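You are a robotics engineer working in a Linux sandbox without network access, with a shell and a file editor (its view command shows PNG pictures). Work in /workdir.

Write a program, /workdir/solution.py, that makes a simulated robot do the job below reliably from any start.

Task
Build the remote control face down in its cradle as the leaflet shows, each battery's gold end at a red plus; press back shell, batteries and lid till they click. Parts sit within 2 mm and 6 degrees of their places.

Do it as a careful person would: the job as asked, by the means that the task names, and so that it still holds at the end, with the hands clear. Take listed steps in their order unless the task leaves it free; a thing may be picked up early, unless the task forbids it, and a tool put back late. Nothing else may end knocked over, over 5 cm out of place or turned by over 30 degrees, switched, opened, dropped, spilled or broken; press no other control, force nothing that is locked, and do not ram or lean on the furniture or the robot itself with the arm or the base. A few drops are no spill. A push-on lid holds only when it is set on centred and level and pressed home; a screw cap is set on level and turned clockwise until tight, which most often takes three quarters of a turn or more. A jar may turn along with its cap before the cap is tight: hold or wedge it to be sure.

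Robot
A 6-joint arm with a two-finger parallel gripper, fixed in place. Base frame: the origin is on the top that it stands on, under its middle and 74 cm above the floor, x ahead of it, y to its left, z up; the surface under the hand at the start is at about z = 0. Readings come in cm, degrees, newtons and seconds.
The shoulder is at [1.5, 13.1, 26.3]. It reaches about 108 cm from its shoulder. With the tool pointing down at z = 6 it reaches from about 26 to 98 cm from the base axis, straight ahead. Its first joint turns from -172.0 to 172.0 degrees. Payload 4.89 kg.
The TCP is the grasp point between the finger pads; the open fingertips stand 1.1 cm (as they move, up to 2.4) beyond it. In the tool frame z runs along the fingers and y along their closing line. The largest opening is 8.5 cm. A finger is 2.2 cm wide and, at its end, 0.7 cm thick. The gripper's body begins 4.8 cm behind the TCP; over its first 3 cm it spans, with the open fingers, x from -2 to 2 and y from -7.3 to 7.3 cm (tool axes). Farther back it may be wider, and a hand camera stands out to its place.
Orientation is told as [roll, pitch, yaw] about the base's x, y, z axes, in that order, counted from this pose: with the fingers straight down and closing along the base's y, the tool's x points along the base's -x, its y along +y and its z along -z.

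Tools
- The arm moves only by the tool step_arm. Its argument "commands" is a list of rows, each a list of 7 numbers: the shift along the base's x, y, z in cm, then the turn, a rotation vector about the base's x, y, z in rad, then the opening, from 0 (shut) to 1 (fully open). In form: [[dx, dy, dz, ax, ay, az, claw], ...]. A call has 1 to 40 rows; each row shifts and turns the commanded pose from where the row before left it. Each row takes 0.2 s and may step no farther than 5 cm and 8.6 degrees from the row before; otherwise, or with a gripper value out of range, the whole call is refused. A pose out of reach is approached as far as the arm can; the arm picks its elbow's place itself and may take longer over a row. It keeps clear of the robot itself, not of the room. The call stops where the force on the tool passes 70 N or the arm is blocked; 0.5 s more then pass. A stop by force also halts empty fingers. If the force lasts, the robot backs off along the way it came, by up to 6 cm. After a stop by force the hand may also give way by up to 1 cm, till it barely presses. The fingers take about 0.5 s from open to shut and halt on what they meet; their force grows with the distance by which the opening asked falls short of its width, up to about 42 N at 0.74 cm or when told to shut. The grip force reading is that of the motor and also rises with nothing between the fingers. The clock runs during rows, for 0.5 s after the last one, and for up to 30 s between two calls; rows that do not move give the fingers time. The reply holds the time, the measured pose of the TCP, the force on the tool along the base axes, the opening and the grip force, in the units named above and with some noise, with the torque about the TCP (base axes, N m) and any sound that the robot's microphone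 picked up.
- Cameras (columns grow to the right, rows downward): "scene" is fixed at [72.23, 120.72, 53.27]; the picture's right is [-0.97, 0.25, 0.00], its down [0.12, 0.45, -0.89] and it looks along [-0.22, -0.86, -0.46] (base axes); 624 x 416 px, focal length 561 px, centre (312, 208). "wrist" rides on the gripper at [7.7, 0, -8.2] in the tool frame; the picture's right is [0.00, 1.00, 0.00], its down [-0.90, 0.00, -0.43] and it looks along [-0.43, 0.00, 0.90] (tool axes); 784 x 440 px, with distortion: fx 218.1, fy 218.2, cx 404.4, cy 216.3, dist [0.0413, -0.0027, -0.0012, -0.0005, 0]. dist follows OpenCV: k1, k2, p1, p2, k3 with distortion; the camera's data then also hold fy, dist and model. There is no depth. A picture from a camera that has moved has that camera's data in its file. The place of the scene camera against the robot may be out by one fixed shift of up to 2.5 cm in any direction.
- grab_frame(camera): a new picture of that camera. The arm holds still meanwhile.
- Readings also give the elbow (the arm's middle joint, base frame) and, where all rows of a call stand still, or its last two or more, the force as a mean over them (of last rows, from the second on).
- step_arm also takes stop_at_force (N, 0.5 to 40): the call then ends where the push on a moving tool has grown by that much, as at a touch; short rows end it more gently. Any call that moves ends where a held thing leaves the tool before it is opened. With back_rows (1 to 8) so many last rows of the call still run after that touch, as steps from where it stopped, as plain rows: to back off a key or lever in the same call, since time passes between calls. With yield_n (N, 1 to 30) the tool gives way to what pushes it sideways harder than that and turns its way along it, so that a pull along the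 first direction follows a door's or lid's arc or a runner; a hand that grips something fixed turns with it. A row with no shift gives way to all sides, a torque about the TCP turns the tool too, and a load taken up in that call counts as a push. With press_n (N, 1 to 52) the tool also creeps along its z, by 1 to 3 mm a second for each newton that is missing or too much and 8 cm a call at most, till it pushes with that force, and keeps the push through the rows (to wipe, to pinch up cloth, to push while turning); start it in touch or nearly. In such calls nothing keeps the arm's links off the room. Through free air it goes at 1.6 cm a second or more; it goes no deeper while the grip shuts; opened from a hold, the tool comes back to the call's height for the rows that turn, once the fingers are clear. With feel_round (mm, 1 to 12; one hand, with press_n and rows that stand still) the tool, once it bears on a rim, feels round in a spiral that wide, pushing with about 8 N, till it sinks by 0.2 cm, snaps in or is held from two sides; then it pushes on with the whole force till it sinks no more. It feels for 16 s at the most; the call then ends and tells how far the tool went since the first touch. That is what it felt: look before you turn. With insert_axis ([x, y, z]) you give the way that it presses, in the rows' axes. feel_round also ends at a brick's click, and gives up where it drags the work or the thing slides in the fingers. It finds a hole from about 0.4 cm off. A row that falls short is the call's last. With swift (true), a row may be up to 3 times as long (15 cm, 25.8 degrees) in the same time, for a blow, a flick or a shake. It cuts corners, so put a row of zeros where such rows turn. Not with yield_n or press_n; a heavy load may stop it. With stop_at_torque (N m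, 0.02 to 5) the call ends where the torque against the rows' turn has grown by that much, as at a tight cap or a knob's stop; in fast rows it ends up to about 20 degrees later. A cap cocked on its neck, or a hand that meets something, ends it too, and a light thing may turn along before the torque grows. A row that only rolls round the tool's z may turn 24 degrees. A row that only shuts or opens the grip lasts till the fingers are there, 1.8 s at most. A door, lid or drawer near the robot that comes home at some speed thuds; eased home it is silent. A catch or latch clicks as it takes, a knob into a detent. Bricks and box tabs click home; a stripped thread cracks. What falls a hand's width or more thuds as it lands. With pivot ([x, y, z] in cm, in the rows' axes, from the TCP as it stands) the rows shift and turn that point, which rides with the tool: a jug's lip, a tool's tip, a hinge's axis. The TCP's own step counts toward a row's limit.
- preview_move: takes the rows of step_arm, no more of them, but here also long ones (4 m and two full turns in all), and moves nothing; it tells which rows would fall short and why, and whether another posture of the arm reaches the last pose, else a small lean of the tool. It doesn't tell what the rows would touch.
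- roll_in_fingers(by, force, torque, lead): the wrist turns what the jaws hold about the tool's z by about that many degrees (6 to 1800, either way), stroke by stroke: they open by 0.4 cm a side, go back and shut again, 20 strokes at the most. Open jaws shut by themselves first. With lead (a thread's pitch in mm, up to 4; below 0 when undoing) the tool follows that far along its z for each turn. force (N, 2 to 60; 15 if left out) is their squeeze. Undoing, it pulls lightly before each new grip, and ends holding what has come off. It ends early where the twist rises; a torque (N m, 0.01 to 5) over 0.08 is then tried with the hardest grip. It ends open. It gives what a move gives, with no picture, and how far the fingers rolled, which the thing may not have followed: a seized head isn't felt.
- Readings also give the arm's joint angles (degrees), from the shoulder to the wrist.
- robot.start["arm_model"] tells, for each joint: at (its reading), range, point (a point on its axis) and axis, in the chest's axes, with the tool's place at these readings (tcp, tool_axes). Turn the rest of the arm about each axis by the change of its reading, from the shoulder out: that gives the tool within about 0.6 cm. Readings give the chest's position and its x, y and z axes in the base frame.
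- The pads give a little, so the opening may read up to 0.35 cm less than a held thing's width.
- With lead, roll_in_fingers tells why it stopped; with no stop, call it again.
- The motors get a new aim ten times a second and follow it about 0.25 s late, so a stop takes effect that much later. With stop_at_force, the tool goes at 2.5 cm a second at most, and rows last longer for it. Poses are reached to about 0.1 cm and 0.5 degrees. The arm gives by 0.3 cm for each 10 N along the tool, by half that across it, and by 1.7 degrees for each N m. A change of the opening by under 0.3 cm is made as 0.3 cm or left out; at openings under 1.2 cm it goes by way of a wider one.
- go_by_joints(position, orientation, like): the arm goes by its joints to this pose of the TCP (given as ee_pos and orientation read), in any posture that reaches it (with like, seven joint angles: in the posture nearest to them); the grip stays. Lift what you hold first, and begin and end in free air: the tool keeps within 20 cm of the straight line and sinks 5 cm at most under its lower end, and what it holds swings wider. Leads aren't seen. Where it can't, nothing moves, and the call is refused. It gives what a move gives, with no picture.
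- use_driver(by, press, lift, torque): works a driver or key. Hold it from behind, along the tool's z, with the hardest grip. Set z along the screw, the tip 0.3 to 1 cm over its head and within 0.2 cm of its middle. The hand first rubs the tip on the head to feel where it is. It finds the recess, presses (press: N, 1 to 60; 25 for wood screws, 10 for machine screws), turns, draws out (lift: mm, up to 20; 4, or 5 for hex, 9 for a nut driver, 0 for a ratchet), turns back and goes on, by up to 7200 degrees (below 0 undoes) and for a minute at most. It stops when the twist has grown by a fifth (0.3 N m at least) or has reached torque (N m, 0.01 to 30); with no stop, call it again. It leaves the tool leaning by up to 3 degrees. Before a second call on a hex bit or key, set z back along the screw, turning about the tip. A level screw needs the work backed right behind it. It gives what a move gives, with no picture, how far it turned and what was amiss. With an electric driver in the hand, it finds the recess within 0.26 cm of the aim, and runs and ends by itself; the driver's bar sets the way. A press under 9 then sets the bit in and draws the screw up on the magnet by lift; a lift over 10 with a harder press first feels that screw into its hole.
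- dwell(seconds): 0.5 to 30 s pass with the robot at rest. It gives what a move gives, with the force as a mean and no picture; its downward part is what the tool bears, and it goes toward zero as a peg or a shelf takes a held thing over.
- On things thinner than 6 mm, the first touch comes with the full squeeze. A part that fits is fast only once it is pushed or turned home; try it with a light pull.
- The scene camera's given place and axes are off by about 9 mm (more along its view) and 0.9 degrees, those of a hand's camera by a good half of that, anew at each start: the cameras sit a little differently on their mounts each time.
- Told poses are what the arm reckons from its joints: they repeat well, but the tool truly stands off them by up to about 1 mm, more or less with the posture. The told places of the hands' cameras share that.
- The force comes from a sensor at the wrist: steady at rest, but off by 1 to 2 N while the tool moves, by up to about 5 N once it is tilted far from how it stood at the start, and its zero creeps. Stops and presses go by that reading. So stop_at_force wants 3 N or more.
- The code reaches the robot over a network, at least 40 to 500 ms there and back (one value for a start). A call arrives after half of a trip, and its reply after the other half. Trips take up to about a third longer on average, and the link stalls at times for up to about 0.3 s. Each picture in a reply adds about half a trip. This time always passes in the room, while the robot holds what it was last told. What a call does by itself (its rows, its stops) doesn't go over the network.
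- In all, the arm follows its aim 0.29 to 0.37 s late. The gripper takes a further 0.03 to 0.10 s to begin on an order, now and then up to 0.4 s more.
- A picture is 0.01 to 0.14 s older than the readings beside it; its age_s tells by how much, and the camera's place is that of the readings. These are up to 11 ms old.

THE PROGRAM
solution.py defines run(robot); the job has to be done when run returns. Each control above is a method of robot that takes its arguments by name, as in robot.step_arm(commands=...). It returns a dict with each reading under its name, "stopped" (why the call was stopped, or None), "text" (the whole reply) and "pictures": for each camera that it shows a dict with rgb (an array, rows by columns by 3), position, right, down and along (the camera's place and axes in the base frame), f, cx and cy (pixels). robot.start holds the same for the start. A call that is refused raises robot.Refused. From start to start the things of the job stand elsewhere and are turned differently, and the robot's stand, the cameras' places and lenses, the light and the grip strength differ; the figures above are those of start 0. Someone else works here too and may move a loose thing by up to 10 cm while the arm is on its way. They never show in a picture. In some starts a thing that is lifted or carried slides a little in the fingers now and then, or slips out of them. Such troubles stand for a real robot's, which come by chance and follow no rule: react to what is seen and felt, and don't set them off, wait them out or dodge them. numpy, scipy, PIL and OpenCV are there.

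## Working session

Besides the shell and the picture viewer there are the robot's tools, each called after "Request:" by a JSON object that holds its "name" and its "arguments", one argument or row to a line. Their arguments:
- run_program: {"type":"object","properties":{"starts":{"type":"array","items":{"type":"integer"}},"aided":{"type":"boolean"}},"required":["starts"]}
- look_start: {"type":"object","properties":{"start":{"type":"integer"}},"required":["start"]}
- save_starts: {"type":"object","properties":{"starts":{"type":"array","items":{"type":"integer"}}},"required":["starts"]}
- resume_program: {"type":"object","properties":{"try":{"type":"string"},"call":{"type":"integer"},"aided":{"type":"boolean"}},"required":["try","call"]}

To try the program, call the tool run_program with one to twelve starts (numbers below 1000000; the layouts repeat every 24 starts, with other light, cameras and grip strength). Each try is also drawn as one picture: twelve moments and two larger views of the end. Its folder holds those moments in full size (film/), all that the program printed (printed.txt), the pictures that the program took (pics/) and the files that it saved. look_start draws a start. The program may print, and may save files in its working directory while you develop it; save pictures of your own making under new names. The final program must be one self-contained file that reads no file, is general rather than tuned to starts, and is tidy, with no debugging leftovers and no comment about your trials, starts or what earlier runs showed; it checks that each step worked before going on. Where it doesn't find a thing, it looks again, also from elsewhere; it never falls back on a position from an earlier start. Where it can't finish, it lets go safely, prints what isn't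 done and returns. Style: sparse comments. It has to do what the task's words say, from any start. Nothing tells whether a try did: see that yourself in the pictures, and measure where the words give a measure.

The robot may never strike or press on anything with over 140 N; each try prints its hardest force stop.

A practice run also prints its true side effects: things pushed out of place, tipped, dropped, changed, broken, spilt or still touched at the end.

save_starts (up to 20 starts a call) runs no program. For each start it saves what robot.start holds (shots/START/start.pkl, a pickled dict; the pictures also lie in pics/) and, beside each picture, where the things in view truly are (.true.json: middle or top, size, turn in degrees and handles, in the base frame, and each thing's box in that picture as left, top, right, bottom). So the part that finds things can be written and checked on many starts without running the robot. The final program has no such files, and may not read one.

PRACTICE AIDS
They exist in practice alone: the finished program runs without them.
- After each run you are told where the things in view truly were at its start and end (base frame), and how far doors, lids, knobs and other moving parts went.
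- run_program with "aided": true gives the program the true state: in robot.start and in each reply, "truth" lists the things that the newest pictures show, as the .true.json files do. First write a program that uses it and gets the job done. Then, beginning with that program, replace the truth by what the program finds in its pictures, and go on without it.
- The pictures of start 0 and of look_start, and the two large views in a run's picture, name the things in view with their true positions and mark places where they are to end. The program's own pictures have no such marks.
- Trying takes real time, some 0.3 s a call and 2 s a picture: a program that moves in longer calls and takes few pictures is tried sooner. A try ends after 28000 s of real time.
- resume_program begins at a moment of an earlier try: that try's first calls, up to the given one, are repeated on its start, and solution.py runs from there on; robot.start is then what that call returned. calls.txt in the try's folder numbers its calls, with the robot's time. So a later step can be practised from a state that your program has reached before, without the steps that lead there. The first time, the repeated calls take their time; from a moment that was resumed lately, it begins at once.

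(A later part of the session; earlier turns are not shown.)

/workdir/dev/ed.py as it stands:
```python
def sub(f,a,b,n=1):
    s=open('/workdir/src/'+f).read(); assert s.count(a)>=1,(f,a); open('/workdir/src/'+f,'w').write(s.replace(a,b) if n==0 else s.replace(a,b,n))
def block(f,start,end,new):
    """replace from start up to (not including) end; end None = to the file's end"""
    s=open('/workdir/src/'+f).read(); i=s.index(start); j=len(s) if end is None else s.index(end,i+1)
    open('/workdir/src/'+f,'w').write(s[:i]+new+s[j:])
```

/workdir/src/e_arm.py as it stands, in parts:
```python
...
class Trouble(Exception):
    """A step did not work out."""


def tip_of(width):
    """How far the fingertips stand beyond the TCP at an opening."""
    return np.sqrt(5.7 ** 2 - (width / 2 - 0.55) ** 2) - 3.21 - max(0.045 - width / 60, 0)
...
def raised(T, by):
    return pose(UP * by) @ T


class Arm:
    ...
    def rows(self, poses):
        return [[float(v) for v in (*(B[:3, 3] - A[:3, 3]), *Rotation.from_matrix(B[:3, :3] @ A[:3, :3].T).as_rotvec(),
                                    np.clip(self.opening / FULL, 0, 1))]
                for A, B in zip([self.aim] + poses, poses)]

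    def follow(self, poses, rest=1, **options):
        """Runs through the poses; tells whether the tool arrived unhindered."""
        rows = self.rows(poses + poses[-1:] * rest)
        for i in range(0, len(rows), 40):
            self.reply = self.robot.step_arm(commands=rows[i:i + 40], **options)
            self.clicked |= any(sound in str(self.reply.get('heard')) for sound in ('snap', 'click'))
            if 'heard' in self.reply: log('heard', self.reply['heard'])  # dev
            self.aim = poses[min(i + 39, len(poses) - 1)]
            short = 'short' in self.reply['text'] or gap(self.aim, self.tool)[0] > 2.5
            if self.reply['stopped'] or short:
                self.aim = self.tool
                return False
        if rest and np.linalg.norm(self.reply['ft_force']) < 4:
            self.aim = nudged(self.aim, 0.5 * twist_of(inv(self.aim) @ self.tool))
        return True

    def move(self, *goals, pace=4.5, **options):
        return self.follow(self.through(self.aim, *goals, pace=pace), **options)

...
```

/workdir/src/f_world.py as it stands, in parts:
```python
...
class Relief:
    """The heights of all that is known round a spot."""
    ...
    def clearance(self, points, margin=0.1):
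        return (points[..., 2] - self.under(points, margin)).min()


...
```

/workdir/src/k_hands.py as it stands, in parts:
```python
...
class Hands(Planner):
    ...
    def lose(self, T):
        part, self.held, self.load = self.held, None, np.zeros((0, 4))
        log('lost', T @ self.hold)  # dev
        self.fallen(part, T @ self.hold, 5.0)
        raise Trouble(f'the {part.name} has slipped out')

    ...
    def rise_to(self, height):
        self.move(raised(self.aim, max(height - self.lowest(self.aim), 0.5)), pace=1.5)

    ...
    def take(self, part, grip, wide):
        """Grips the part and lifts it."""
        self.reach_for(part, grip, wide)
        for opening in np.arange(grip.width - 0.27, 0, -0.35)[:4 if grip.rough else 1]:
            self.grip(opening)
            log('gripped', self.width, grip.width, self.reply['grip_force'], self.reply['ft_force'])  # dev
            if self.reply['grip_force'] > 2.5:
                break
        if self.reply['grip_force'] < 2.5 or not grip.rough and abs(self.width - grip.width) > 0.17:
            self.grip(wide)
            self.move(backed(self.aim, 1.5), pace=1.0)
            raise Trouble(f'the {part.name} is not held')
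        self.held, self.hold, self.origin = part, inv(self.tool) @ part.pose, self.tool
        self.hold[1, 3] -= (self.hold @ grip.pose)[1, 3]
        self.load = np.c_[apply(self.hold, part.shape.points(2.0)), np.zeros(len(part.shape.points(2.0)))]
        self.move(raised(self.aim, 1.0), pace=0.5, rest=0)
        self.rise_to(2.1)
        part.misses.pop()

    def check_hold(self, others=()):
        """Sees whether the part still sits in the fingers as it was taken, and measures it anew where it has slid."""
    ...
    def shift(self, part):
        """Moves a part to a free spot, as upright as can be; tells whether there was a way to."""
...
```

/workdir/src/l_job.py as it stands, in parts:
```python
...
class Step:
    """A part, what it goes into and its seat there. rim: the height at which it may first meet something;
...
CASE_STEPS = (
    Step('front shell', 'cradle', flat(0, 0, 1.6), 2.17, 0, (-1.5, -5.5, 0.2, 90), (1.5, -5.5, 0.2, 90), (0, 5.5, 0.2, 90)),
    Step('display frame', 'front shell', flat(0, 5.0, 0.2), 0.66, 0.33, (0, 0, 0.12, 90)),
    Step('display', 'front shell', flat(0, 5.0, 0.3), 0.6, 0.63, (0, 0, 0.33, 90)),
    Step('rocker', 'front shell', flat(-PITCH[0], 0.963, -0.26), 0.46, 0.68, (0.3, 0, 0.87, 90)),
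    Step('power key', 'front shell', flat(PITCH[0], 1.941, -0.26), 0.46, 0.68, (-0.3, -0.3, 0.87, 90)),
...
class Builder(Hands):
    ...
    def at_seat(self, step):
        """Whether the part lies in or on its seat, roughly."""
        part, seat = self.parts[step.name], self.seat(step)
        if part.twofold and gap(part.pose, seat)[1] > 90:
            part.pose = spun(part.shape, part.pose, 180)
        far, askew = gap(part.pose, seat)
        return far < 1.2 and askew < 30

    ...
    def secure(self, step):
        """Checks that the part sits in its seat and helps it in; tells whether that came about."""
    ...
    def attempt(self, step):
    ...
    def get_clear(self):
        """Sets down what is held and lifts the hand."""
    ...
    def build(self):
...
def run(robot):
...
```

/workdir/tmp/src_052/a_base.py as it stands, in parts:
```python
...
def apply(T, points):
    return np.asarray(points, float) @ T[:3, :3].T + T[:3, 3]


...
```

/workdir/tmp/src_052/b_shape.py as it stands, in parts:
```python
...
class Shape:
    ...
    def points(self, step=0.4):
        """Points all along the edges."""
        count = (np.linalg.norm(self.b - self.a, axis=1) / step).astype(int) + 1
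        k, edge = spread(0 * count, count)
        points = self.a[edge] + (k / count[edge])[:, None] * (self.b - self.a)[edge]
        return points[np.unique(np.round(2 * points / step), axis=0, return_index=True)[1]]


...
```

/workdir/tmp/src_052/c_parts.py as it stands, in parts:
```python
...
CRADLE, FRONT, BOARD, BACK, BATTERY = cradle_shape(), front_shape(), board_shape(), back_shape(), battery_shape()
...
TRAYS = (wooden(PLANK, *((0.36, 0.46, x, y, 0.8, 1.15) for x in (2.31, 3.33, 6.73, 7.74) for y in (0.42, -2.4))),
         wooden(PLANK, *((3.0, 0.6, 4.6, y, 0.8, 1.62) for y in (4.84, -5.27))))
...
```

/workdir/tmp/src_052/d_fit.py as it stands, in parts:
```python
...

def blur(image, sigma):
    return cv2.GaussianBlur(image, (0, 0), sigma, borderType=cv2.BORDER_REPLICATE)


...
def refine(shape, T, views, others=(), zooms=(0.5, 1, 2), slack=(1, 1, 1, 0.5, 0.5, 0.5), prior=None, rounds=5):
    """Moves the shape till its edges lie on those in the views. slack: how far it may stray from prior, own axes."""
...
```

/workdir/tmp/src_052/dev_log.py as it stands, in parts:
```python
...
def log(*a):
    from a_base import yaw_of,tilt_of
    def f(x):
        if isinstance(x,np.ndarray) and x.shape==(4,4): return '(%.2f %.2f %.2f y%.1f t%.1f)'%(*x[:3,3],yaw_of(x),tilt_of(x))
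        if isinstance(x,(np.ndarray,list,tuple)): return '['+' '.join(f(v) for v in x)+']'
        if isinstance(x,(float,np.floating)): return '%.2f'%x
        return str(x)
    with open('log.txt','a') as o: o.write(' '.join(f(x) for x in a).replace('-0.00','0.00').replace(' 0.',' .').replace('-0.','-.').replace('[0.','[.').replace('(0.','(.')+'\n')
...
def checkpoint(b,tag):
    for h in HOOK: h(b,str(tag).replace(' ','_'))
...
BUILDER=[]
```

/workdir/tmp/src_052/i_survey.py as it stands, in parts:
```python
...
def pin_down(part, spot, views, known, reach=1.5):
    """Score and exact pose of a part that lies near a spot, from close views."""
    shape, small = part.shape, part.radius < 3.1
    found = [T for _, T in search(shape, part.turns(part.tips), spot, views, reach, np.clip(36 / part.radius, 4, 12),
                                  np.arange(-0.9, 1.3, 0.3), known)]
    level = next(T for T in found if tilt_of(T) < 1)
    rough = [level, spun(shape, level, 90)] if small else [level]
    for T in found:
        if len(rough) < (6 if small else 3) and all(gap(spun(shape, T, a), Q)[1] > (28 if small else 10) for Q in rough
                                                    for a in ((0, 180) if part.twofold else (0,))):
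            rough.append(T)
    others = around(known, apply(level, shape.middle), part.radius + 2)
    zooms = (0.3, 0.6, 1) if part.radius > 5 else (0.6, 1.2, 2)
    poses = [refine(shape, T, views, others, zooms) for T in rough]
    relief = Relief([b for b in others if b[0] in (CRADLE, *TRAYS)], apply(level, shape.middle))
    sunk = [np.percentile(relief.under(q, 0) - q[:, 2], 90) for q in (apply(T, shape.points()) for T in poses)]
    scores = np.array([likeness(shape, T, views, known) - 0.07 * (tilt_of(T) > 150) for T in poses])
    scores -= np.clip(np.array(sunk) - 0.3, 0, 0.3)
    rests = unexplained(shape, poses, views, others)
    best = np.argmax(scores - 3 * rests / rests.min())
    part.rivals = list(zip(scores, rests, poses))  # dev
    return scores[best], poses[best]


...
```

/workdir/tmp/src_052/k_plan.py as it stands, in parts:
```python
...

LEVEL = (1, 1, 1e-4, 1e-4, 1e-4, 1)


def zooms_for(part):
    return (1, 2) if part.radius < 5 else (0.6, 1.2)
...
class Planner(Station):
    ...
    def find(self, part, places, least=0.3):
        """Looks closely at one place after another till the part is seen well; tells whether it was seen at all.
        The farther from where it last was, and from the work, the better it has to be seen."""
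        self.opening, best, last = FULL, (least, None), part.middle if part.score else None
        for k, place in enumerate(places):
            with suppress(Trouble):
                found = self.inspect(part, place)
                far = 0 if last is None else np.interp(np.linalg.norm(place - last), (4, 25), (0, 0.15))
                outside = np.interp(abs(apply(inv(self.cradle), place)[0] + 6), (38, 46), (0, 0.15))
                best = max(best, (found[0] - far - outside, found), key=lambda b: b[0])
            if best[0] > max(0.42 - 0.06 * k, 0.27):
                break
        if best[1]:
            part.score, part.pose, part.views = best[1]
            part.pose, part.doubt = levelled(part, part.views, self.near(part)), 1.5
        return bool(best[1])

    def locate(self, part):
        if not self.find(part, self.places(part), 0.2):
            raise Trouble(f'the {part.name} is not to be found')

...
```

```bash
cd /workdir; cat src/l_job.py; cat dev/ck.py; cat src/dev_log.py; cat dev/R dev/S dev/L
```

```text
from k_hands import *  # dev


# ---------------------------------------------------------------- the job

class Step:
    """A part, what it goes into and its seat there. rim: the height at which it may first meet something;
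    floor: the least height for the fingertips; tops: points on it, with the tool's yaw, to feel or press it at;
    proud: how far it stands out till it is clicked home."""

    def __init__(self, name, into, seat, rim, floor, *tops, proud=0.0):
        self.name, self.into, self.seat, self.rim, self.floor, self.proud = name, into, seat, rim, floor, proud
        self.tops = [downward(*top) for top in tops]


CASE_STEPS = (
    Step('front shell', 'cradle', flat(0, 0, 1.6), 2.17, 0, (-1.5, -5.5, 0.2, 90), (1.5, -5.5, 0.2, 90), (0, 5.5, 0.2, 90)),
    Step('display frame', 'front shell', flat(0, 5.0, 0.2), 0.66, 0.33, (0, 0, 0.12, 90)),
    Step('display', 'front shell', flat(0, 5.0, 0.3), 0.6, 0.63, (0, 0, 0.33, 90)),
    Step('rocker', 'front shell', flat(-PITCH[0], 0.963, -0.26), 0.46, 0.68, (0.3, 0, 0.87, 90)),
    Step('power key', 'front shell', flat(PITCH[0], 1.941, -0.26), 0.46, 0.68, (-0.3, -0.3, 0.87, 90)),
    Step('key mat', 'front shell', flat(0, -0.014, -0.26), 0.46, 0.68, (0.3, -1, 0.87, 90)),
    Step('infrared window', 'front shell', flat(0, 7.715, 0.2), 0.94, 0.68, (0, 0.3, 1.2, 0)),
    Step('circuit board', 'front shell', flat(0, 1.79, 0.65), 1.25, 0, (0, -3.9, 0.17, 90), (0, 3.5, 0.17, 0)),
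    Step('back shell', 'front shell', flat(0, 0, 0.58), 1.35, 0, (0, 0, 1.65, 90), proud=0.12))
LID_STEP = Step('battery lid', 'back shell', flat(0, BAY, 1.45), 1.6, 1.64, (0, 0, 0.2, 90), proud=0.12)


def battery_step(name, side, plus):
    """side: which half of the bay; plus: the end of that half that has the red plus."""
    return Step(name, 'back shell', flat(0.71 * side, BAY, 0.87, 90 - 90 * plus), 2.1, 1.65,
                (-0.3 * side * plus, 0, 0.53, 90), proud=0.42)


class Builder(Hands):
    def base(self, step):
        return self.cradle if step.into == 'cradle' else self.parts[step.into].pose

    def seat(self, step):
        return self.base(step) @ step.seat

    def lower(self, step):
        """Lowers the held part towards its seat as far as the fingers may go; tells whether it got there."""
        def tool_at(z):
            return self.base(step) @ raised(step.seat, z - step.seat[2, 3]) @ inv(self.hold)

        rest = step.seat[2, 3] + step.proud
        self.carry(tool_at(step.rim + 1.8))
        self.check_hold(around(self.scene(), self.seat(step)[:3, 3], 6))
        tips = tip_height(step.seat @ inv(self.hold), self.width)
        end = max(step.seat[2, 3] + step.floor - tips, rest - 0.1)
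        self.settle(tool_at(max(step.rim + 0.15, end + 0.03)))
        if end < step.rim:
            self.creep(raised(self.tool, tool_at(end)[2, 3] - self.tool[2, 3]), 6)
        high = self.tool[2, 3] - tool_at(max(end, rest))[2, 3]
        if high > 0.2: log('!stuck', high)  # dev
        return end >= step.rim or high < 0.2

    def put(self, step):
        part = self.held
        if not any(self.lower(step) for _ in range(3 if part.shape is BOARD else 1)):
            self.follow([self.aim] * 2, rest=0, press_n=8, feel_round=3)
            log(self.reply.get('the tool went since the first touch'), str(self.reply['stopped'])[:40])  # dev
            self.aim = self.tool
        snap(self.look(), [(part.shape, self.tool @ self.hold)])  # dev
        log('put', inv(self.seat(step)) @ self.tool @ self.hold, self.reply['ft_force'])  # dev
        self.let_go()

    def sighted(self, step, rise):
        """The likeness and pose of the part, taken to lie level at so much above its seat."""
        part, seat = self.parts[step.name], raised(self.seat(step), rise)
        part.pose, self.opening = seat, FULL
        over = raised(pose(seat[:3, 3], downward(0, 0, 0, swing_and_yaw(self.aim)[1])[:3, :3]), 5.5)
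        views = self.look_over(over, ((-3, 3.5), (-3, -3.5), (-7, 0)))
        P = refine(part.shape, seat, views, self.near(part), zooms_for(part), LEVEL)
        score = likeness(part.shape, P, views, [])
        log('sighted', score, inv(seat) @ P)  # dev
        snap(views[-1], [(part.shape, P)])  # dev
        return score, P

    def touch(self, T, opening=0.0):
        """Brings the fingertips down on the point of a pose; gives how much higher than that they meet something."""
        return self.come_down(min((backed(T @ flat(0, 0, 0, a), tip_of(opening)) for a in (0, 180)),
                                  key=lambda P: self.awkward(P, opening) + gap(P, self.aim)[1] / 90), opening)

    def height(self, T):
        height = self.touch(T)
        self.back_off()
        return height

    def press_home(self, step, leeway):
        """Presses harder and harder till the part clicks; tells whether it is home."""
        top = self.seat(step) @ step.tops[0]
        if self.touch(top) < step.proud + 0.12 + leeway:
            for force in (15, 30, 42, 52):
                if not self.clicked:
                    self.follow([self.aim] * 8, rest=0, press_n=force)
                    log('press', force, self.tool[2, 3] - self.aim[2, 3])  # dev
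        self.back_off()
        return abs(self.height(top)) < (0.15 + leeway if self.clicked else 0.04)

    def coax(self, step, radius):
        """Drags a part that sits a little off into its seat under a light press, and rubs it round there."""
        part, seat = self.parts[step.name], self.seat(step)
        here = flat(*part.pose[:2, 3], seat[2, 3], yaw_of(part.pose))
        self.touch(raised(here @ step.tops[0], step.proud + 0.3))
        goal = seat @ inv(here) @ self.aim
        ring = [pose((x, y, 0)) @ goal for x, y in disc(radius, n=12)]
        self.follow(self.line(self.aim, goal, 0.08) + ring + ring[:4] + [goal], press_n=4)
        log('!coax', inv(seat) @ here, self.tool[2, 3] - goal[2, 3])  # dev
        self.aim = self.tool
        self.back_off()

    def at_seat(self, step):
        """Whether the part lies in or on its seat, roughly."""
        part, seat = self.parts[step.name], self.seat(step)
        if part.twofold and gap(part.pose, seat)[1] > 90:
            part.pose = spun(part.shape, part.pose, 180)
        far, askew = gap(part.pose, seat)
        return far < 1.2 and askew < 30

    def is_home(self, step, P, leeway):
        """Feels whether a part that is seen at P is down in its seat; what has to click is pressed home."""
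        part, seat = self.parts[step.name], self.seat(step)
        far, askew = np.linalg.norm((P - seat)[:2, 3]), gap(P, seat)[1]
        if far > (0.45 if part.shape in (FRONT, BATTERY) else 0.17 + leeway) or askew > 4.5:
            return False
        if part.shape is FRONT:
            heights = [self.height(P @ top) for top in step.tops]
            return np.ptp(heights) < 0.09 + leeway and abs(np.mean(heights)) < 0.33 + leeway
        if step.proud:
            return self.press_home(step, leeway)
        return all(abs(self.height(seat @ top)) < 0.075 + leeway for top in step.tops)

    def secure(self, step):
        """Checks that the part sits in its seat and helps it in; tells whether that came about."""
        part = self.parts[step.name]
        for k, radius in enumerate((0.15, 0.25, 0.3, None)):
            score, P = self.sighted(step, step.proud * (not self.clicked))
            if score > 0.12 and self.is_home(step, P, 0.02 * k):
                part.pose = P if part.shape is FRONT else self.seat(step)
                return True
            part.pose = P
            seen = self.find(part, [part.middle]) or score > 0.12
            if not (seen and radius and self.at_seat(step)):
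                return False
            self.coax(step, radius)

    def gauge(self):
        """Sets the camera right against the seated front shell, whose height is felt."""
        front = self.parts['front shell']
        rise = self.touch(front.pose @ downward(0, -5.5, 0.2, 90), 2.5)
        self.back_off()
        self.opening, views = FULL, []
        for yaw in (0, 180):
            for x, y, z in ((0, 2, 4.2), (0, -4, 7), (6, -3, 6), (7, 4, 4.2), (-2, 6, 5.5)):
                T = front.pose @ flat(0, y, 0, yaw) @ downward(x, 0, z, 0)
                if self.room(T) > 1:
                    self.travel(T)
                    views.append(self.look())
        old = self.eye.fix.copy()  # dev
        front.pose, = calibrate(self.eye, [(FRONT, raised(front.pose, rise))], views, self.fixtures,
                                (0.3, 0.6, 1.2, 1.2), doubt=1e-4)
        log('gauge', len(views), rise, twist_of(inv(old) @ self.eye.fix) * (1, 1, 1, 57.3, 57.3, 57.3), inv(self.cradle) @ front.pose)  # dev
        self.cradle, *self.trays = [refine(s, flat(*T[:2, 3], 0, yaw_of(T)), self.close_views, (), (0.4, 0.8), LEVEL)
                                    for s, T in self.fixtures]

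    def orient(self, part, grip, spin):
        """Settles which face of the infrared window is the outer one, from views along it."""
        over = raised(spun(WINDOW, part.pose, spin) @ grip.pose, 3.2)
        views = self.look_over(over, ((0, 0), (-3, 0), (2, 0)))
        T, clear = outward(part.pose, views + part.views, self.near(part))
        log('outward', T, clear)  # dev
        part.pose = spun(WINDOW, part.pose, 180 * (gap(T, part.pose)[1] > 90))

    def attempt(self, step):
        part = self.parts[step.name]
        if self.clear_round(part, 0):
            return False
        plan = self.choose(part, self.seat(step), part.twofold)
        if plan and part.shape is WINDOW:
            if self.at_seat(step):
                part.pose = spun(WINDOW, part.pose, 180)
            else:
                self.orient(part, *plan[:2])
            plan = self.choose(part, self.seat(step), False)
        if not plan:
            self.free(part)
            return False
        grip, spin, wide = plan
        part.pose, self.clicked = spun(part.shape, part.pose, spin), False
        self.take(part, grip, wide)
        self.put(step)
        return self.secure(step)

    def get_clear(self):
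        """Sets down what is held and lifts the hand."""
        if self.held:
            with suppress(Trouble):
                self.put_back()
        if self.held:
            self.let_go()
        self.rise_to(HIGH + 0.5)

    def fit_in(self, step):
        checkpoint(self, step.name)  # dev
        part, troubled = self.parts[step.name], False
        self.clicked = False
        for _ in range(20):
            self.locate(part)
            try:
                part.seated = self.secure(step) if troubled and self.at_seat(step) else self.attempt(step)
                troubled = False
            except Trouble as trouble:
                log('!TROUBLE', trouble)  # dev
                self.get_clear()
                troubled = True
            if part.seated:
                return
        raise Trouble(f'the {part.name} does not go in')

    def plus_ends(self):
        """For each half of the battery bay, the end that shows the red plus."""
        back = self.parts['back shell'].pose
        view = self.look_at(apply(back, (0, BAY, 0.36)), yaw_of(back) + 90, 1, 0, 14)
        marks = apply(back, [[(0.71 * side, BAY + 1.45 * end, 0.36) for end in SIDES] for side in SIDES])
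        green = tints(view.sample(*view.project(marks), 1.0)[0])[..., 2]
        log('plus', green)  # dev
        return [SIDES[k] for k in green.argmin(1)]

    def build(self):
        self.find_station()
        self.take_stock()
        self.fit_in(CASE_STEPS[0])
        self.gauge()
        for step in CASE_STEPS[1:]:
            self.fit_in(step)
        for name, side, plus in zip(('first battery', 'second battery'), SIDES, self.plus_ends()):
            self.fit_in(battery_step(name, side, plus))
        self.fit_in(LID_STEP)


def run(robot):
    builder = Builder(robot)
    builder = BUILDER[0] if BUILDER else builder  # dev
    try:
        builder.build()
    except (Trouble, robot.Refused) as trouble:
        left = [name for name, part in builder.parts.items() if not part.seated and name != 'filter']
        log('!STOPPED', trouble)  # dev
        print(f'Stopped: {trouble}. Not built in: {", ".join(left)}.')
    builder.get_clear()
    builder.move(raised(builder.aim, 10))
"""Checkpoints: wraps the robot, counts calls, pickles the builder before each step."""
import os; os.environ['OMP_NUM_THREADS']='1'; os.environ['OPENBLAS_NUM_THREADS']='1'
import sys; sys.path[:0]=['/workdir/src','/workdir/dev']
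import pickle,glob
import l_job, c_parts
from l_job import *
from dev_log import log,snap
SH={k:v for k,v in vars(c_parts).items() if isinstance(v,Shape)}; SH.update(T0=TRAYS[0],T1=TRAYS[1]); ID={id(v):k for k,v in SH.items()}
class Counted:
    def __init__(s,r,n=0): s.r=r; s.n=n; s.start=r.start; s.Refused=r.Refused; s.truth={}; s.last={}
    def __getattr__(s,k):
        f=getattr(s.r,k)
        def g(**a):
            s.n+=1; out=f(**a)
            if 'passed its limit' in out['text'] or 'leant' in out['text'] or 'blocked' in out['text']: log('!FORCE call',s.n,str(out['stopped'])[:70])
            if k=='grab_frame':
                for t in out.get('truth',()): s.last.setdefault(t['name'],[]).append((s.n,t))
            with open('texts.txt','a') as o: o.write(f'{s.n} {k} '+' | '.join(l for l in out['text'].split('\n') if not l.startswith(('time_s','ee_pos','orientation','ft_force','mean force','torque','width','grip_force','joint angles','elbow','joints allow','chest')))+' '+str([q for q in out if q not in ('text','stopped','time_s','ee_pos','orientation','ft_force','mean force','torque','width','grip_force','joint angles','elbow','pictures','truth','chest position','chest axes')])+'\n')
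            if k=='grab_frame' and 'truth' in out: s.truth=out['truth']
            return out
        return g
class P(pickle.Pickler):
    def persistent_id(s,o):
        if isinstance(o,Counted): return 'robot'
        return ID.get(id(o)) if isinstance(o,Shape) else None
WANT={'display frame':(0,5,0),'display':(0,5,0),'temperature rocker':(-1.767,.963,0),'power key':(1.767,1.941,0),'key mat':(0,0,0),'infrared window':(0,7.715,0),'circuit board':(0,1.79,0),'back shell':(0,0,0),'battery lid':(0,BAY,0)}
def audit(b):
    L=b.robot.last
    if 'front shell' not in L: return
    f=L['front shell'][-1][1]; F=flat(*f['centre'],f['yaw']); out=[]
    for n,w in WANT.items():
        if n in L:
            t=L[n][-1][1]; d=apply(inv(F),t['centre'])-w
            out.append('%s %.1f %.1f z%.1f y%.0f t%d'%(n.split()[-1],d[0],d[1],t['centre'][2],wrap(t['yaw']-f['yaw']),t['tilt']))
    c,t=zip(*L.get('black battery',[(0,None)]))
    for t in [q for k,q in zip(c,t) if q and k==c[-1]]:
        d=apply(inv(F),t['centre']); out.append('bat %.1f %.1f z%.1f y%.0f'%(d[0],d[1]-BAY,t['centre'][2],wrap(t['yaw']-f['yaw'])))
    log('AUDIT',' | '.join(out).replace('-0.0','0').replace('0.0','0').replace('y-0','y0'))
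def save(b,tag):
    P(open(f'ck_{tag}.pkl','wb')).dump((b.robot.n,b)); log('== checkpoint',tag,'call',b.robot.n)
def restore(robot,run,tag):
    r=Counted(robot)
    class U(pickle.Unpickler):
        def persistent_load(s,k): return r if k=='robot' else SH[k]
    r.n,b=U(open(f'/workdir/runs/{run}/ck_{tag}.pkl','rb')).load()
    for p in b.parts.values():
        for k,v in vars(all_parts()[p.name]).items(): vars(p).setdefault(k,v)
        p.tips=all_parts()[p.name].tips
    return b
import dev_log; dev_log.HOOK[:]=[save]
def fresh(robot): return Builder(Counted(robot))

def whole(robot):
    import traceback
    BUILDER[:]=[fresh(robot)]
    try: l_job.run(robot)
    except Exception: log('!CRASH',traceback.format_exc()[-600:]); raise
    audit(BUILDER[0]); log('END')
STEPS={s.name:s for s in (*CASE_STEPS,battery_step('first battery',-1,-1),battery_step('second battery',1,1),LID_STEP)}
def onward(robot,run,name,last='battery lid'):
    b=restore(robot,run,name.replace(' ','_')); names=list(STEPS)
    for n in names[names.index(name):names.index(last)+1]:
        b.fit_in(STEPS[n])
        if n=='front shell': b.gauge()
    return b

DROP={}
_put=Builder.put
def put(self,step):
    if DROP.get(step.name):
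        share=DROP[step.name].pop(0); move=self.move
        def broken(*goals,pace=4.5,**o):
            self.move=move; del self.__dict__['move']
            path=self.through(self.aim,*goals,pace=pace); k=min(int(share*len(path)),len(path)-1); path=(path+[path[-1]]*3)[:k+4]
            rows=self.rows(path)
            for r in rows[k:]: r[6]=min(1,r[6]+.13)
            self.opening=rows[-1][6]*FULL
            for i in range(0,len(rows),40): self.reply=self.robot.step_arm(commands=rows[i:i+40])
            self.aim=self.tool; log('!INJECT',share); self.lose(path[k+1])
        self.move=broken
    return _put(self,step)
Builder.put=put

import k_plan
def upset(b,name,want=150):
    part=b.parts[name]; real=k_plan.tilt_of
    for k in range(3):
        b.locate(part)
        if real(part.pose)>want: break
        try:
            k_plan.tilt_of=lambda T:180-real(T)
            plan=b.choose_shift(part); k_plan.tilt_of=real
            b.take(part,*plan[:2]); b.set_down(plan[2]); b.fallen(part,part.pose,4); b.rise_to(HIGH)
        except Trouble as t: log('!upset',t); b.get_clear()
        finally: k_plan.tilt_of=real
    part.misses=[]; log('== upset',name,part.pose)

_pin=k_plan.pin_down; NPIN=[0]
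def pin_down(part,spot,views,known,reach=1.5):
    out=_pin(part,spot,views,known,reach)
    if os.path.exists('texts.txt'): P(open(f'pin{dev_log.COUNT[0]+1:03d}.pkl','wb')).dump((part.name,spot,views,known,reach))
    return out
k_plan.pin_down=pin_down
def loadpin(run,n):
    class U(pickle.Unpickler):
        def persistent_load(s,k): return SH[k]
    name,*a=U(open(sorted(glob.glob(f'/workdir/runs/*{run}*/pin{n:03d}.pkl'))[-1],'rb')).load()
    return all_parts()[name],*a
import numpy as np, cv2, os
COUNT=[0]
def log(*a):
    from a_base import yaw_of,tilt_of
    def f(x):
        if isinstance(x,np.ndarray) and x.shape==(4,4): return '(%.2f %.2f %.2f y%.1f t%.1f)'%(*x[:3,3],yaw_of(x),tilt_of(x))
        if isinstance(x,(np.ndarray,list,tuple)): return '['+' '.join(f(v) for v in x)+']'
        if isinstance(x,(float,np.floating)): return '%.2f'%x
        return str(x)
    with open('log.txt','a') as o: o.write(' '.join(f(x) for x in a).replace('-0.00','0.00').replace(' 0.',' .').replace('-0.','-.').replace('[0.','[.').replace('(0.','(.')+'\n')
def snap(view,bodies,tag=''):
    from d_fit import Patch,apply
    pts=apply(bodies[0][1],bodies[0][0].corners); r=np.linalg.norm(np.ptp(pts,axis=0))
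    z=float(np.clip(16/r,1.2,4)); pt=Patch(view,pts,z,50); t,_=pt.draw(bodies)
    im,_=view.sample(*view.eye.pixels(pt.x,pt.y)); im=np.clip(im[:,:,::-1],0,255).astype(np.uint8)
    e=np.zeros(t.shape,bool); e[:-1,:-1]=(t[1:,:-1]!=t[:-1,:-1])|(t[:-1,1:]!=t[:-1,:-1])
    o=im.copy(); o[e]=(.5*o[e]+.5*np.array([255,0,255])).astype(np.uint8)
    COUNT[0]+=1; cv2.imwrite('snap%03d.jpg'%COUNT[0],np.hstack([im,o]),[1,92]); log('  snap',COUNT[0])
HOOK=[]
def checkpoint(b,tag):
    for h in HOOK: h(b,str(tag).replace(' ','_'))
DEBUG=[]
BUILDER=[]
#!/bin/bash
# R : stub for whole runs;  R run 'name' 'last' : stub for resume_program
if [ -z "$1" ]; then body="whole(robot)"; else body="onward(robot,'$1','$2','${3:-battery lid}')"; grep "checkpoint ${2// /_} " /workdir/runs/$1/log.txt; fi
printf "import sys; sys.path[:0]=['/workdir/src','/workdir/dev']\nfrom ck import *\ndef run(robot):\n    $body\n" > /workdir/solution.py
#!/usr/bin/env python3
"""S [run number] : anomalies of each start of a batch"""
import sys,glob,re,os
runs=sorted(glob.glob('/workdir/runs/*')); n=sys.argv[1] if len(sys.argv)>1 else os.path.basename(runs[-1])[:3]
for r in sorted(glob.glob(f'/workdir/runs/{n}_*'),key=lambda r:int(r.split('start')[-1])):
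    S=int(r.split('start')[-1]); out=[]; step=''; last=None; said=None
    try: L=open(r+'/log.txt').read().split('\n')
    except OSError: print(S,'no log'); continue
    for l in L:
        if l.startswith('== check'): step=l.split()[2]
        note=None
        if l.startswith('!'): note=l[1:100].replace('TROUBLE the ','T:').replace(step.replace('_',' '),'')
        elif l.startswith('shift'): note='shift'+(' NONE' if 'inf' in l else '')
        elif l.startswith('stock') and step: note='resurvey'
        elif l.startswith('heard') and 'snap' not in l: note=l
        elif l=='END': note='END'
        if note:
            if said!=step: out.append('['+step+']'); said=step
            out.append(note+';')
    print(f'{S}(L{S%24})',' '.join(out)[:int(os.environ.get('W',700))])
#!/bin/bash
# L [pattern] : compact log of the last (matching) run
cat $(ls -d /workdir/runs/*$1* | tail -1)/log.txt | tr '\n' '~' | sed 's/~  snap/ #/g' | tr '~' '\n'
```

```bash
cd /workdir; cat tmp/rp.py; dev/L 047_start74 | sed -n '/checkpoint first_battery/,/checkpoint second_battery/p' | cut -c1-170 | head -70
```

```text
import sys; sys.path[:0]=['/workdir/src','/workdir/dev']
import os; os.chdir('/workdir/tmp')
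from ck import *
from data import pp
import i_survey,time
a=loadpin(sys.argv[1],int(sys.argv[2])); t=time.time()
sc,T=i_survey.pin_down(*a); print(sc,pp(T),time.time()-t)
for s,r,T in a[0].rivals: print('%.2f %.3f'%(s,r),pp(T))
== checkpoint first_battery call 517
inspect first battery .74 (34.30 3.07 1.28 y-102.6 t24.0) # 40
take first battery .73 (34.29 3.05 1.28 y-102.8 t0.0) .01 .07
at grip [-.03 -.01 -.03] None
gripped 1.00 1.02 20.60 [.80 .80 -.20]
hold .28 [.00 .00 -.12] [.01 -.01 .00] 1.00 20.30 # 41 # 42
put (-.01 -.04 1.11 y0.0 t0.2) 1.09 [.60 1.30 -.10]
sighted .46 (.14 .26 .00 y-1.4 t0.0) # 43
touch .68
touch .68
inspect first battery .67 (53.05 20.12 3.58 y46.1 t3.0) # 44
touch -.12
!coax (.06 .16 .00 y0.2 t0.0) -.16
sighted .58 (.04 .09 .00 y0.8 t0.0) # 45
touch .43
heard snap
press 15 -.44
touch .07
== checkpoint second_battery call 587
```

```bash
cd /workdir; cat dev/ed.py; dev/L 047_start75 | sed -n '/checkpoint front_shell/,/checkpoint display_frame/p' | cut -c1-170 | head -60
```

```text
def sub(f,a,b,n=1):
    s=open('/workdir/src/'+f).read(); assert s.count(a)>=1,(f,a); open('/workdir/src/'+f,'w').write(s.replace(a,b) if n==0 else s.replace(a,b,n))
def block(f,start,end,new):
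    """replace from start up to (not including) end; end None = to the file's end"""
    s=open('/workdir/src/'+f).read(); i=s.index(start); j=len(s) if end is None else s.index(end,i+1)
    open('/workdir/src/'+f,'w').write(s[:i]+new+s[j:])
== checkpoint front_shell call 27
inspect front shell .69 (83.74 38.85 1.46 y-136.2 t29.2) # 1
inspect front shell .70 (83.72 38.87 1.48 y-136.1 t29.0) # 2
shift 7.42 [(83.49 38.64 2.99 y134.0 t175.0) (31.77 32.00 2.81 y0.0 t180.0) (31.63 32.13 1.28 y-45.0 t24.0)]
take front shell .75 (83.74 38.86 1.44 y-136.1 t29.1) .05 .11
ground .41
at grip [-.01 .09 -.03] None
gripped 5.18 5.37 3.50 [.70 .10 12.30]
inspect front shell -.33 (25.21 39.12 -2.29 y151.8 t55.8) # 3
stock [[filter .74] [circuit b .95] [battery l .98] [front she .62] [back shel .87] [display .84] [display f .49] [key mat .69] [rocker .70] [power key .88] [infrared  .7
inspect front shell .26 (90.79 45.09 .64 y135.2 t4.2) # 4
inspect front shell .57 (83.46 38.66 1.58 y-133.6 t35.5) # 5
inspect front shell .65 (83.46 38.67 1.58 y-133.5 t35.2) # 6
shift 10.80 [(78.55 42.39 2.72 y0.0 t150.0) (26.36 32.13 6.91 y0.0 t180.0) (31.60 32.11 3.47 y-95.1 t25.1)]
take front shell .45 (83.46 38.66 1.55 y-133.5 t35.1) .04 .34
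ground .24
at grip [-.10 .02 .06] None
gripped 6.11 6.33 .00 [.40 -.80 1.30]
gripped 5.82 6.33 .70 [-.90 -.60 4.10]
gripped 5.38 6.33 .40 [.30 -.70 5.00]
gripped 5.06 6.33 .00 [.50 -.30 .80]
!TROUBLE the front shell is not held
inspect front shell .65 (84.16 36.98 1.11 y-133.6 t23.6) # 7
inspect front shell .70 (84.12 37.01 1.18 y-133.4 t23.5) # 8
shift 6.21 [(87.83 33.25 2.30 y-43.0 t150.0) (35.54 35.74 2.47 y45.1 t155.0) (31.60 32.09 1.81 y-46.3 t24.1)]
take front shell .50 (84.18 36.99 1.12 y-133.5 t24.1) .08 .70
ground .10
at grip [-.02 .00 .03] None
gripped 5.31 5.40 3.60 [.70 -.40 .70]
lost (23.83 -24.14 14.18 y51.3 t31.9)
!TROUBLE the front shell has slipped out
inspect front shell .87 (46.68 31.58 -.13 y-86.6 t0.7) # 9
inspect front shell .83 (46.65 31.61 -.06 y-86.5 t0.6) # 10
take front shell .80 (46.71 31.59 -.06 y-86.6 t0.0) .06 .02
at grip [.00 .00 .01] None
gripped 5.47 5.46 17.80 [-.40 -.30 2.60]
hold .58 [.00 -.01 -.03] [-.05 -.01 .01] 5.47 17.10 # 11 # 12
put (-.02 .01 .01 y0.1 t0.3) -.10 [-.10 -.30 1.30]
sighted .80 (.01 .06 .00 y0.1 t0.0) # 13
touch .03
touch .03
touch .03
touch -.02
gauge 10 -.02 [.02 -.05 -.07 -.21 -.03 -.16] (.00 .01 1.58 y0.2 t0.0)
== checkpoint display_frame call 236
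```

```bash
cd /workdir; for r in runs/04[2-7]_*; do awk '/^take/{n=$2" "$3} /^shift/{s="R"} /^gripped/{print n, s, $4} /^hold|^inspect/{s=""}' $r/log.txt; done | awk '{k=$1" "($2~/^[a-z]/?$2:""); if($3=="R"){k=k" R"; v=$4}else v=$3; a[k]=a[k]" "int(v+.5)} END{for(k in a) print k":"a[k]}' | sort; dev/L 047_start74 | sed -n '/checkpoint second_battery/,/checkpoint battery_lid/p' | cut -c1-150 | head -40
```

```text
back shell R: 3 19
back shell: 20 16 16 18 17 19 16 17 18 18 18 17 19 17 18 18 21 17 18 17
battery lid R: 3 4 2 3 2 4 3 3 3 1 0 0 0 0 0 0 0 1 1 0 1 0 0 0 0 0 1 0 0 0 0 1 0 0 1 0 0
battery lid: 20 20 17 16 17 17 18 16 18 17 19 17 19 17 17 16 18 17 17
circuit board: 19 26 26 19 19 18 21 19 18 19 18 18 20 19 19 20 27 17 16 18 19 23 18 21 23 19 18 20
display  R: 17
display : 21 16 16 18 17 18 20 17 18 17 19 17 19 18 17 16 18 17 17
display frame: 21 17 16 18 20 17 19 17 19 21 18 22 19 17 17 16 17 18 16
first battery R: 23 29 19
first battery: 24 35 21 19 23 22 26 16 21 23 25 19 18 28 33 20 18 26
front shell R: 0 0 0 0 0 0 0 0 18 4 0 1 0 0 4
front shell: 20 16 16 17 17 19 18 18 18 17 18 18 18 18 18 17 18 18 18 18 18 18 18 18 18 18 19 18 16 18 17 18 17 18 17 18 21 18 18 17
infrared window R: 16 0 0 0 17 18 37 46 18 17 20
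infrared window: 33 46 45 25 29 32 35 51 28 30 35 35 34 40 22 36 44 25 23 21
key mat R: 11 9 7 14
key mat: 12 9 15 7 11 8 8 13 12 9 11 12 10 7 13 16 7 7 10
power key R: 9 12 9
power key: 12 13 11 6 10 9 9 13 12 14 7 11 12 10 6 14 16 6 6 9
rocker  R: 12 12 7 8 9 6 8
rocker : 7 7 8 8 13 5 6 6 7 8 7 8 8 9 6 7 6 7 9 5 7 7
second battery R: 22 23 17 35 19
second battery: 25 33 34 18 21 25 26 38 21 22 25 30 18 29 33 18 19 25
== checkpoint second_battery call 587
inspect second battery .61 (30.91 13.15 .23 y-131.0 t44.6) # 46
shift 2.15 [(30.93 13.13 2.37 y-44.0 t165.0) (47.56 39.18 2.72 y39.5 t155.0) (47.26 38.93 .62 y-50.9 t1.5)]
take second battery .66 (30.89 13.05 .17 y-129.9 t17.4) .11 13.48
ground .30
!TROUBLE the fingers do not get round the second battery
inspect second battery .62 (30.89 13.15 .27 y-132.9 t24.6) # 47
inspect second battery .61 (30.88 13.17 .26 y-132.0 t39.6) # 48
shift 2.21 [(31.80 12.26 2.37 y-45.0 t165.0) (48.39 39.87 2.70 y39.5 t160.0) (47.26 38.93 .71 y-50.2 t2.5)]
take second battery .56 (30.88 13.16 .27 y-133.7 t16.4) .01 14.63
ground .30
!TROUBLE the fingers do not get round the second battery
inspect second battery .59 (30.92 13.13 .20 y-132.5 t28.8) # 49
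inspect second battery .63 (30.83 13.16 .45 y-131.1 t86.0) # 50
shift 2.15 [(31.39 13.71 2.22 y0.0 t180.0) (47.92 39.48 2.32 y0.0 t180.0) (47.26 38.99 .56 y-140.3 t0.0)]
take second battery .73 (30.80 13.16 .47 y-131.7 t0.0) .03 .12
ground .00
at grip [.02 -.03 -.02] None
gripped 4.44 4.39 17.20 [.30 1.20 -.20]
inspect second battery .71 (47.44 39.00 .47 y-140.6 t7.5) # 51
inspect second battery .67 (47.43 39.00 .47 y-140.6 t1.2) # 52
take second battery .73 (47.39 38.98 .48 y-141.0 t0.0) .02 .21
at grip [-.04 .03 .00] None
gripped 1.00 1.02 21.00 [-.60 .90 .50]
hold .26 [.00 .00 .52] [.01 -.01 .00] 1.00 20.30 # 53 # 54
put (-.02 .04 1.13 y0.0 t0.3) 1.11 [-.50 .60 .50]
sighted .59 (.03 .26 .00 y-.7 t0.0) # 55
touch .44
heard snap
press 15 -.45
touch .02
== checkpoint battery_lid call 713awk: fatal: cannot open file `runs/043_start66/log.txt' for reading: No such file or directory
```

```bash
cd /workdir; export OMP_NUM_THREADS=1 OPENBLAS_NUM_THREADS=1; for n in 46 47 49; do python3 tmp/rp.py 047_start74 $n; done; dev/P 047_start74:46,48,50
```

```text
0.6065114389994953 (30.91 13.15 0.23 y-131.0 t44.6) 1.992940902709961
0.61 0.403 (30.91 13.15 0.23 y-131.0 t44.6)
-0.46 0.426 (30.65 13.16 1.05 y-54.6 t10.5)
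0.19 0.418 (31.03 12.95 0.01 y-123.9 t32.2)
0.29 0.416 (31.03 13.10 1.48 y-135.4 t33.5)
0.12 0.409 (30.89 13.21 0.13 y50.8 t59.6)
0.28 0.411 (30.60 12.87 0.97 y-120.5 t29.4)
0.6216372847557068 (30.89 13.15 0.27 y-132.9 t24.6) 1.9838712215423584
0.62 0.407 (30.89 13.15 0.27 y-132.9 t24.6)
-0.45 0.424 (30.71 13.19 0.78 y-49.5 t14.7)
0.16 0.422 (31.06 12.91 -0.01 y-119.8 t39.4)
0.25 0.414 (31.05 13.01 1.61 y-128.3 t42.9)
0.20 0.409 (30.86 13.22 0.19 y50.6 t60.0)
0.26 0.414 (30.60 12.85 1.02 y-121.2 t29.5)
0.5895655618413127 (30.92 13.13 0.20 y-132.5 t28.8) 1.9488117694854736
0.59 0.406 (30.92 13.13 0.20 y-132.5 t28.8)
-0.43 0.430 (30.89 13.01 0.72 y-49.9 t54.8)
0.21 0.417 (31.03 12.93 -0.02 y-122.3 t35.4)
0.26 0.420 (31.08 13.03 1.52 y-133.5 t37.4)
0.13 0.413 (30.89 13.19 0.13 y49.9 t51.5)
0.30 0.412 (30.61 12.86 0.91 y-120.8 t29.9)
```

View /workdir/tmp/s.png

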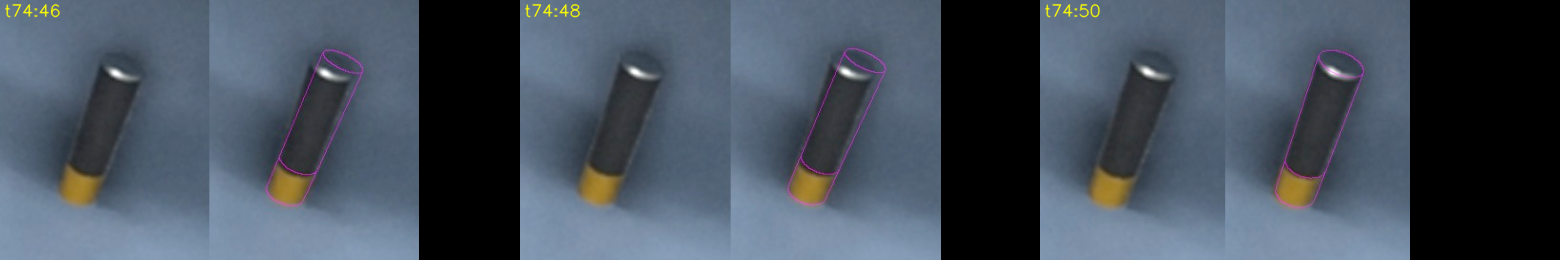

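```bash
cd /workdir; export OMP_NUM_THREADS=1 OPENBLAS_NUM_THREADS=1; cp -r src tmp/src_053; PYTHONPATH=dev python3 - <<'E'
from ed import *
sub('i_survey.py','''    relief = Relief([b for b in others if b[0] in (CRADLE, *TRAYS)], apply(level, shape.middle))
''','''    relief = Relief([b for b in others if b[0] in (CRADLE, *TRAYS)], apply(level, shape.middle))
    if shape is BATTERY:  # its glinting end can tilt a free fit
        resting = raised(level, -relief.clearance(apply(level, shape.points()), 0))
        poses.append(refine(shape, resting, views, others, zooms, LEVEL))
''')
sub('k_plan.py','''LEVEL = (1, 1, 1e-4, 1e-4, 1e-4, 1)


''','')
sub('d_fit.py','''def blur(image, sigma):''','''LEVEL = (1, 1, 1e-4, 1e-4, 1e-4, 1)


def blur(image, sigma):''')
sub('k_hands.py','''        self.rise_to(2.1)
        part.misses.pop()''','''        self.rise_to(2.1)
        if self.reply['grip_force'] < 1:
            self.lose(self.origin)
        part.misses.pop()''')
E
for n in 46 47 49 51 40 44; do python3 tmp/rp.py 047_start74 $n | sed -n '1p;$p'; done
```

```text
0.6995983123779297 (30.79 13.15 0.51 y-131.8 t0.0) 2.163468599319458
0.70 0.353 (30.79 13.15 0.51 y-131.8 t0.0)
0.6941847205162048 (30.79 13.15 0.51 y-131.8 t0.0) 2.0794312953948975
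0.69 0.358 (30.79 13.15 0.51 y-131.8 t0.0)
0.6981377601623535 (30.81 13.14 0.51 y-131.9 t0.0) 2.072678804397583
0.70 0.358 (30.81 13.14 0.51 y-131.9 t0.0)
0.7114851474761963 (47.41 38.99 0.51 y-140.8 t0.0) 1.6767637729644775
0.71 0.275 (47.41 38.99 0.51 y-140.8 t0.0)
0.7423033118247986 (34.29 3.06 1.31 y-102.8 t0.0) 2.2181179523468018
0.74 0.388 (34.29 3.06 1.31 y-102.8 t0.0)
0.6680254340171814 (53.05 20.12 3.58 y46.1 t3.0) 2.7938451766967773
0.16 1.141 (53.23 20.08 2.11 y48.4 t0.0)
```

```bash
cd /workdir; export OMP_NUM_THREADS=1 OPENBLAS_NUM_THREADS=1; PYTHONPATH=dev python3 - <<'E'
from ed import *
sub('e_arm.py','''    """A step did not work out."""
''','''    """A step did not work out."""


FAULTS = Trouble, cv2.error, np.linalg.LinAlgError
''')
sub('e_arm.py','''            self.reply = self.robot.step_arm(commands=rows[i:i + 40], **options)
''','''            try:
                self.reply = self.robot.step_arm(commands=rows[i:i + 40], **options)
            except self.robot.Refused as refusal:
                raise Trouble(f'a move was refused ({refusal})') from refusal
''')
sub('k_plan.py','''        for k, place in enumerate(places):
            with suppress(Trouble):''','''        for k, place in enumerate(places):
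            with suppress(*FAULTS):''')
sub('l_job.py','''LID_STEP = Step(''','''HIDES = {'circuit board': CASE_STEPS[2:7], 'back shell': CASE_STEPS[6:8]}
LID_STEP = Step(''')
sub('l_job.py','''class Builder(Hands):
''','''class Builder(Hands):
    def __init__(self, robot):
        super().__init__(robot)
        self.unsure = False

''')
block('l_job.py','    def fit_in(self, step):','    def plus_ends','''    def on_the_work(self, part):
        front = self.parts['front shell']
        return front.seated and (np.abs(apply(inv(front.pose), part.middle)[:2]) < (3.5, 9)).all()

    def review(self, steps):
        """Checks that a stray part has not upset what was built in, before that is covered."""
        for step in steps:
            part = self.parts[step.name]
            part.seated = False
            with suppress(*FAULTS):
                part.seated = self.secure(step)
            log('!review', part.name, part.seated)  # dev
            if not part.seated:
                self.fit_in(step)
        self.unsure = False

    def fit_in(self, step):
        checkpoint(self, step.name)  # dev
        part, hidden, troubled = self.parts[step.name], HIDES.get(step.name), False
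        self.clicked = False
        for k in range(20):
            self.locate(part)
            astray = self.on_the_work(part)
            self.unsure |= astray
            if hidden and self.unsure and not astray:
                self.review(hidden)
                continue
            try:
                if troubled and self.at_seat(step):
                    part.seated = self.secure(step)
                elif not (hidden and astray and k % 4 == 3 and self.shift(part)):
                    part.seated = self.attempt(step)
                troubled = False
            except FAULTS as trouble:
                log('!TROUBLE', trouble)  # dev
                self.get_clear()
                troubled = True
            if part.seated:
                return
        raise Trouble(f'the {part.name} does not go in')

''')
block('l_job.py','def run(robot):',None,'''def run(robot):
    builder = Builder(robot)
    builder = BUILDER[0] if BUILDER else builder  # dev
    try:
        builder.build()
        print('The remote control is built.')
    except FAULTS as trouble:
        left = [name for name, part in builder.parts.items() if not part.seated and part.shape is not FILTER]
        log('!STOPPED', trouble)  # dev
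        print(f'Stopped: {trouble}. Not built in: {", ".join(left)}.')
    with suppress(*FAULTS):
        builder.get_clear()
        builder.move(raised(builder.aim, 10))
''')
E
sed -i "s/    for p in b.parts.values():\n        for k,v/XX/" dev/ck.py
python3 - <<'E'
s=open('/workdir/dev/ck.py').read()
s=s.replace("    for p in b.parts.values():\n        for k,v in vars(all","    vars(b).setdefault('unsure',False)\n    for p in b.parts.values():\n        for k,v in vars(all")
open('/workdir/dev/ck.py','w').write(s)
E
cat > dev/build.py <<'E'
#!/usr/bin/env python3
"""Concatenates src into solution.py (or the given path)."""
import re,sys
names='a_base b_shape c_parts d_fit e_arm f_world g_find h_station i_survey j_grips k_plan k_hands l_job'.split()
text='\n\n'.join('\n'.join(l for l in open(f'/workdir/src/{n}.py').read().split('\n') if not l.endswith('# dev')).strip('\n')+'\n' for n in names)
text=re.sub(r'\n{4,}','\n\n\n',text)
compile(text,'solution.py','exec')
open(sys.argv[1] if len(sys.argv)>1 else '/workdir/solution.py','w').write(text); print(len(text.split('\n')),'lines; longest',max(map(len,text.split('\n'))))
E
chmod +x dev/build.py; dev/build.py tmp/built.py; python3 -m pyflakes tmp/built.py 2>&1 | head; grep -n "log(\|snap(\|checkpoint\|DEBUG" tmp/built.py; cd tmp; python3 -c "import built"; cd ..; dev/R
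```

```text
1940 lines; longest 125
python3.13: No module named pyflakes
748:    return cv2.transform(np.log(np.maximum(image, 0) + 6), OPPONENT)
765:    return 3 * np.log1p(total(d * d) / 5) + np.float32(np.log(bright * hue * hue))
```

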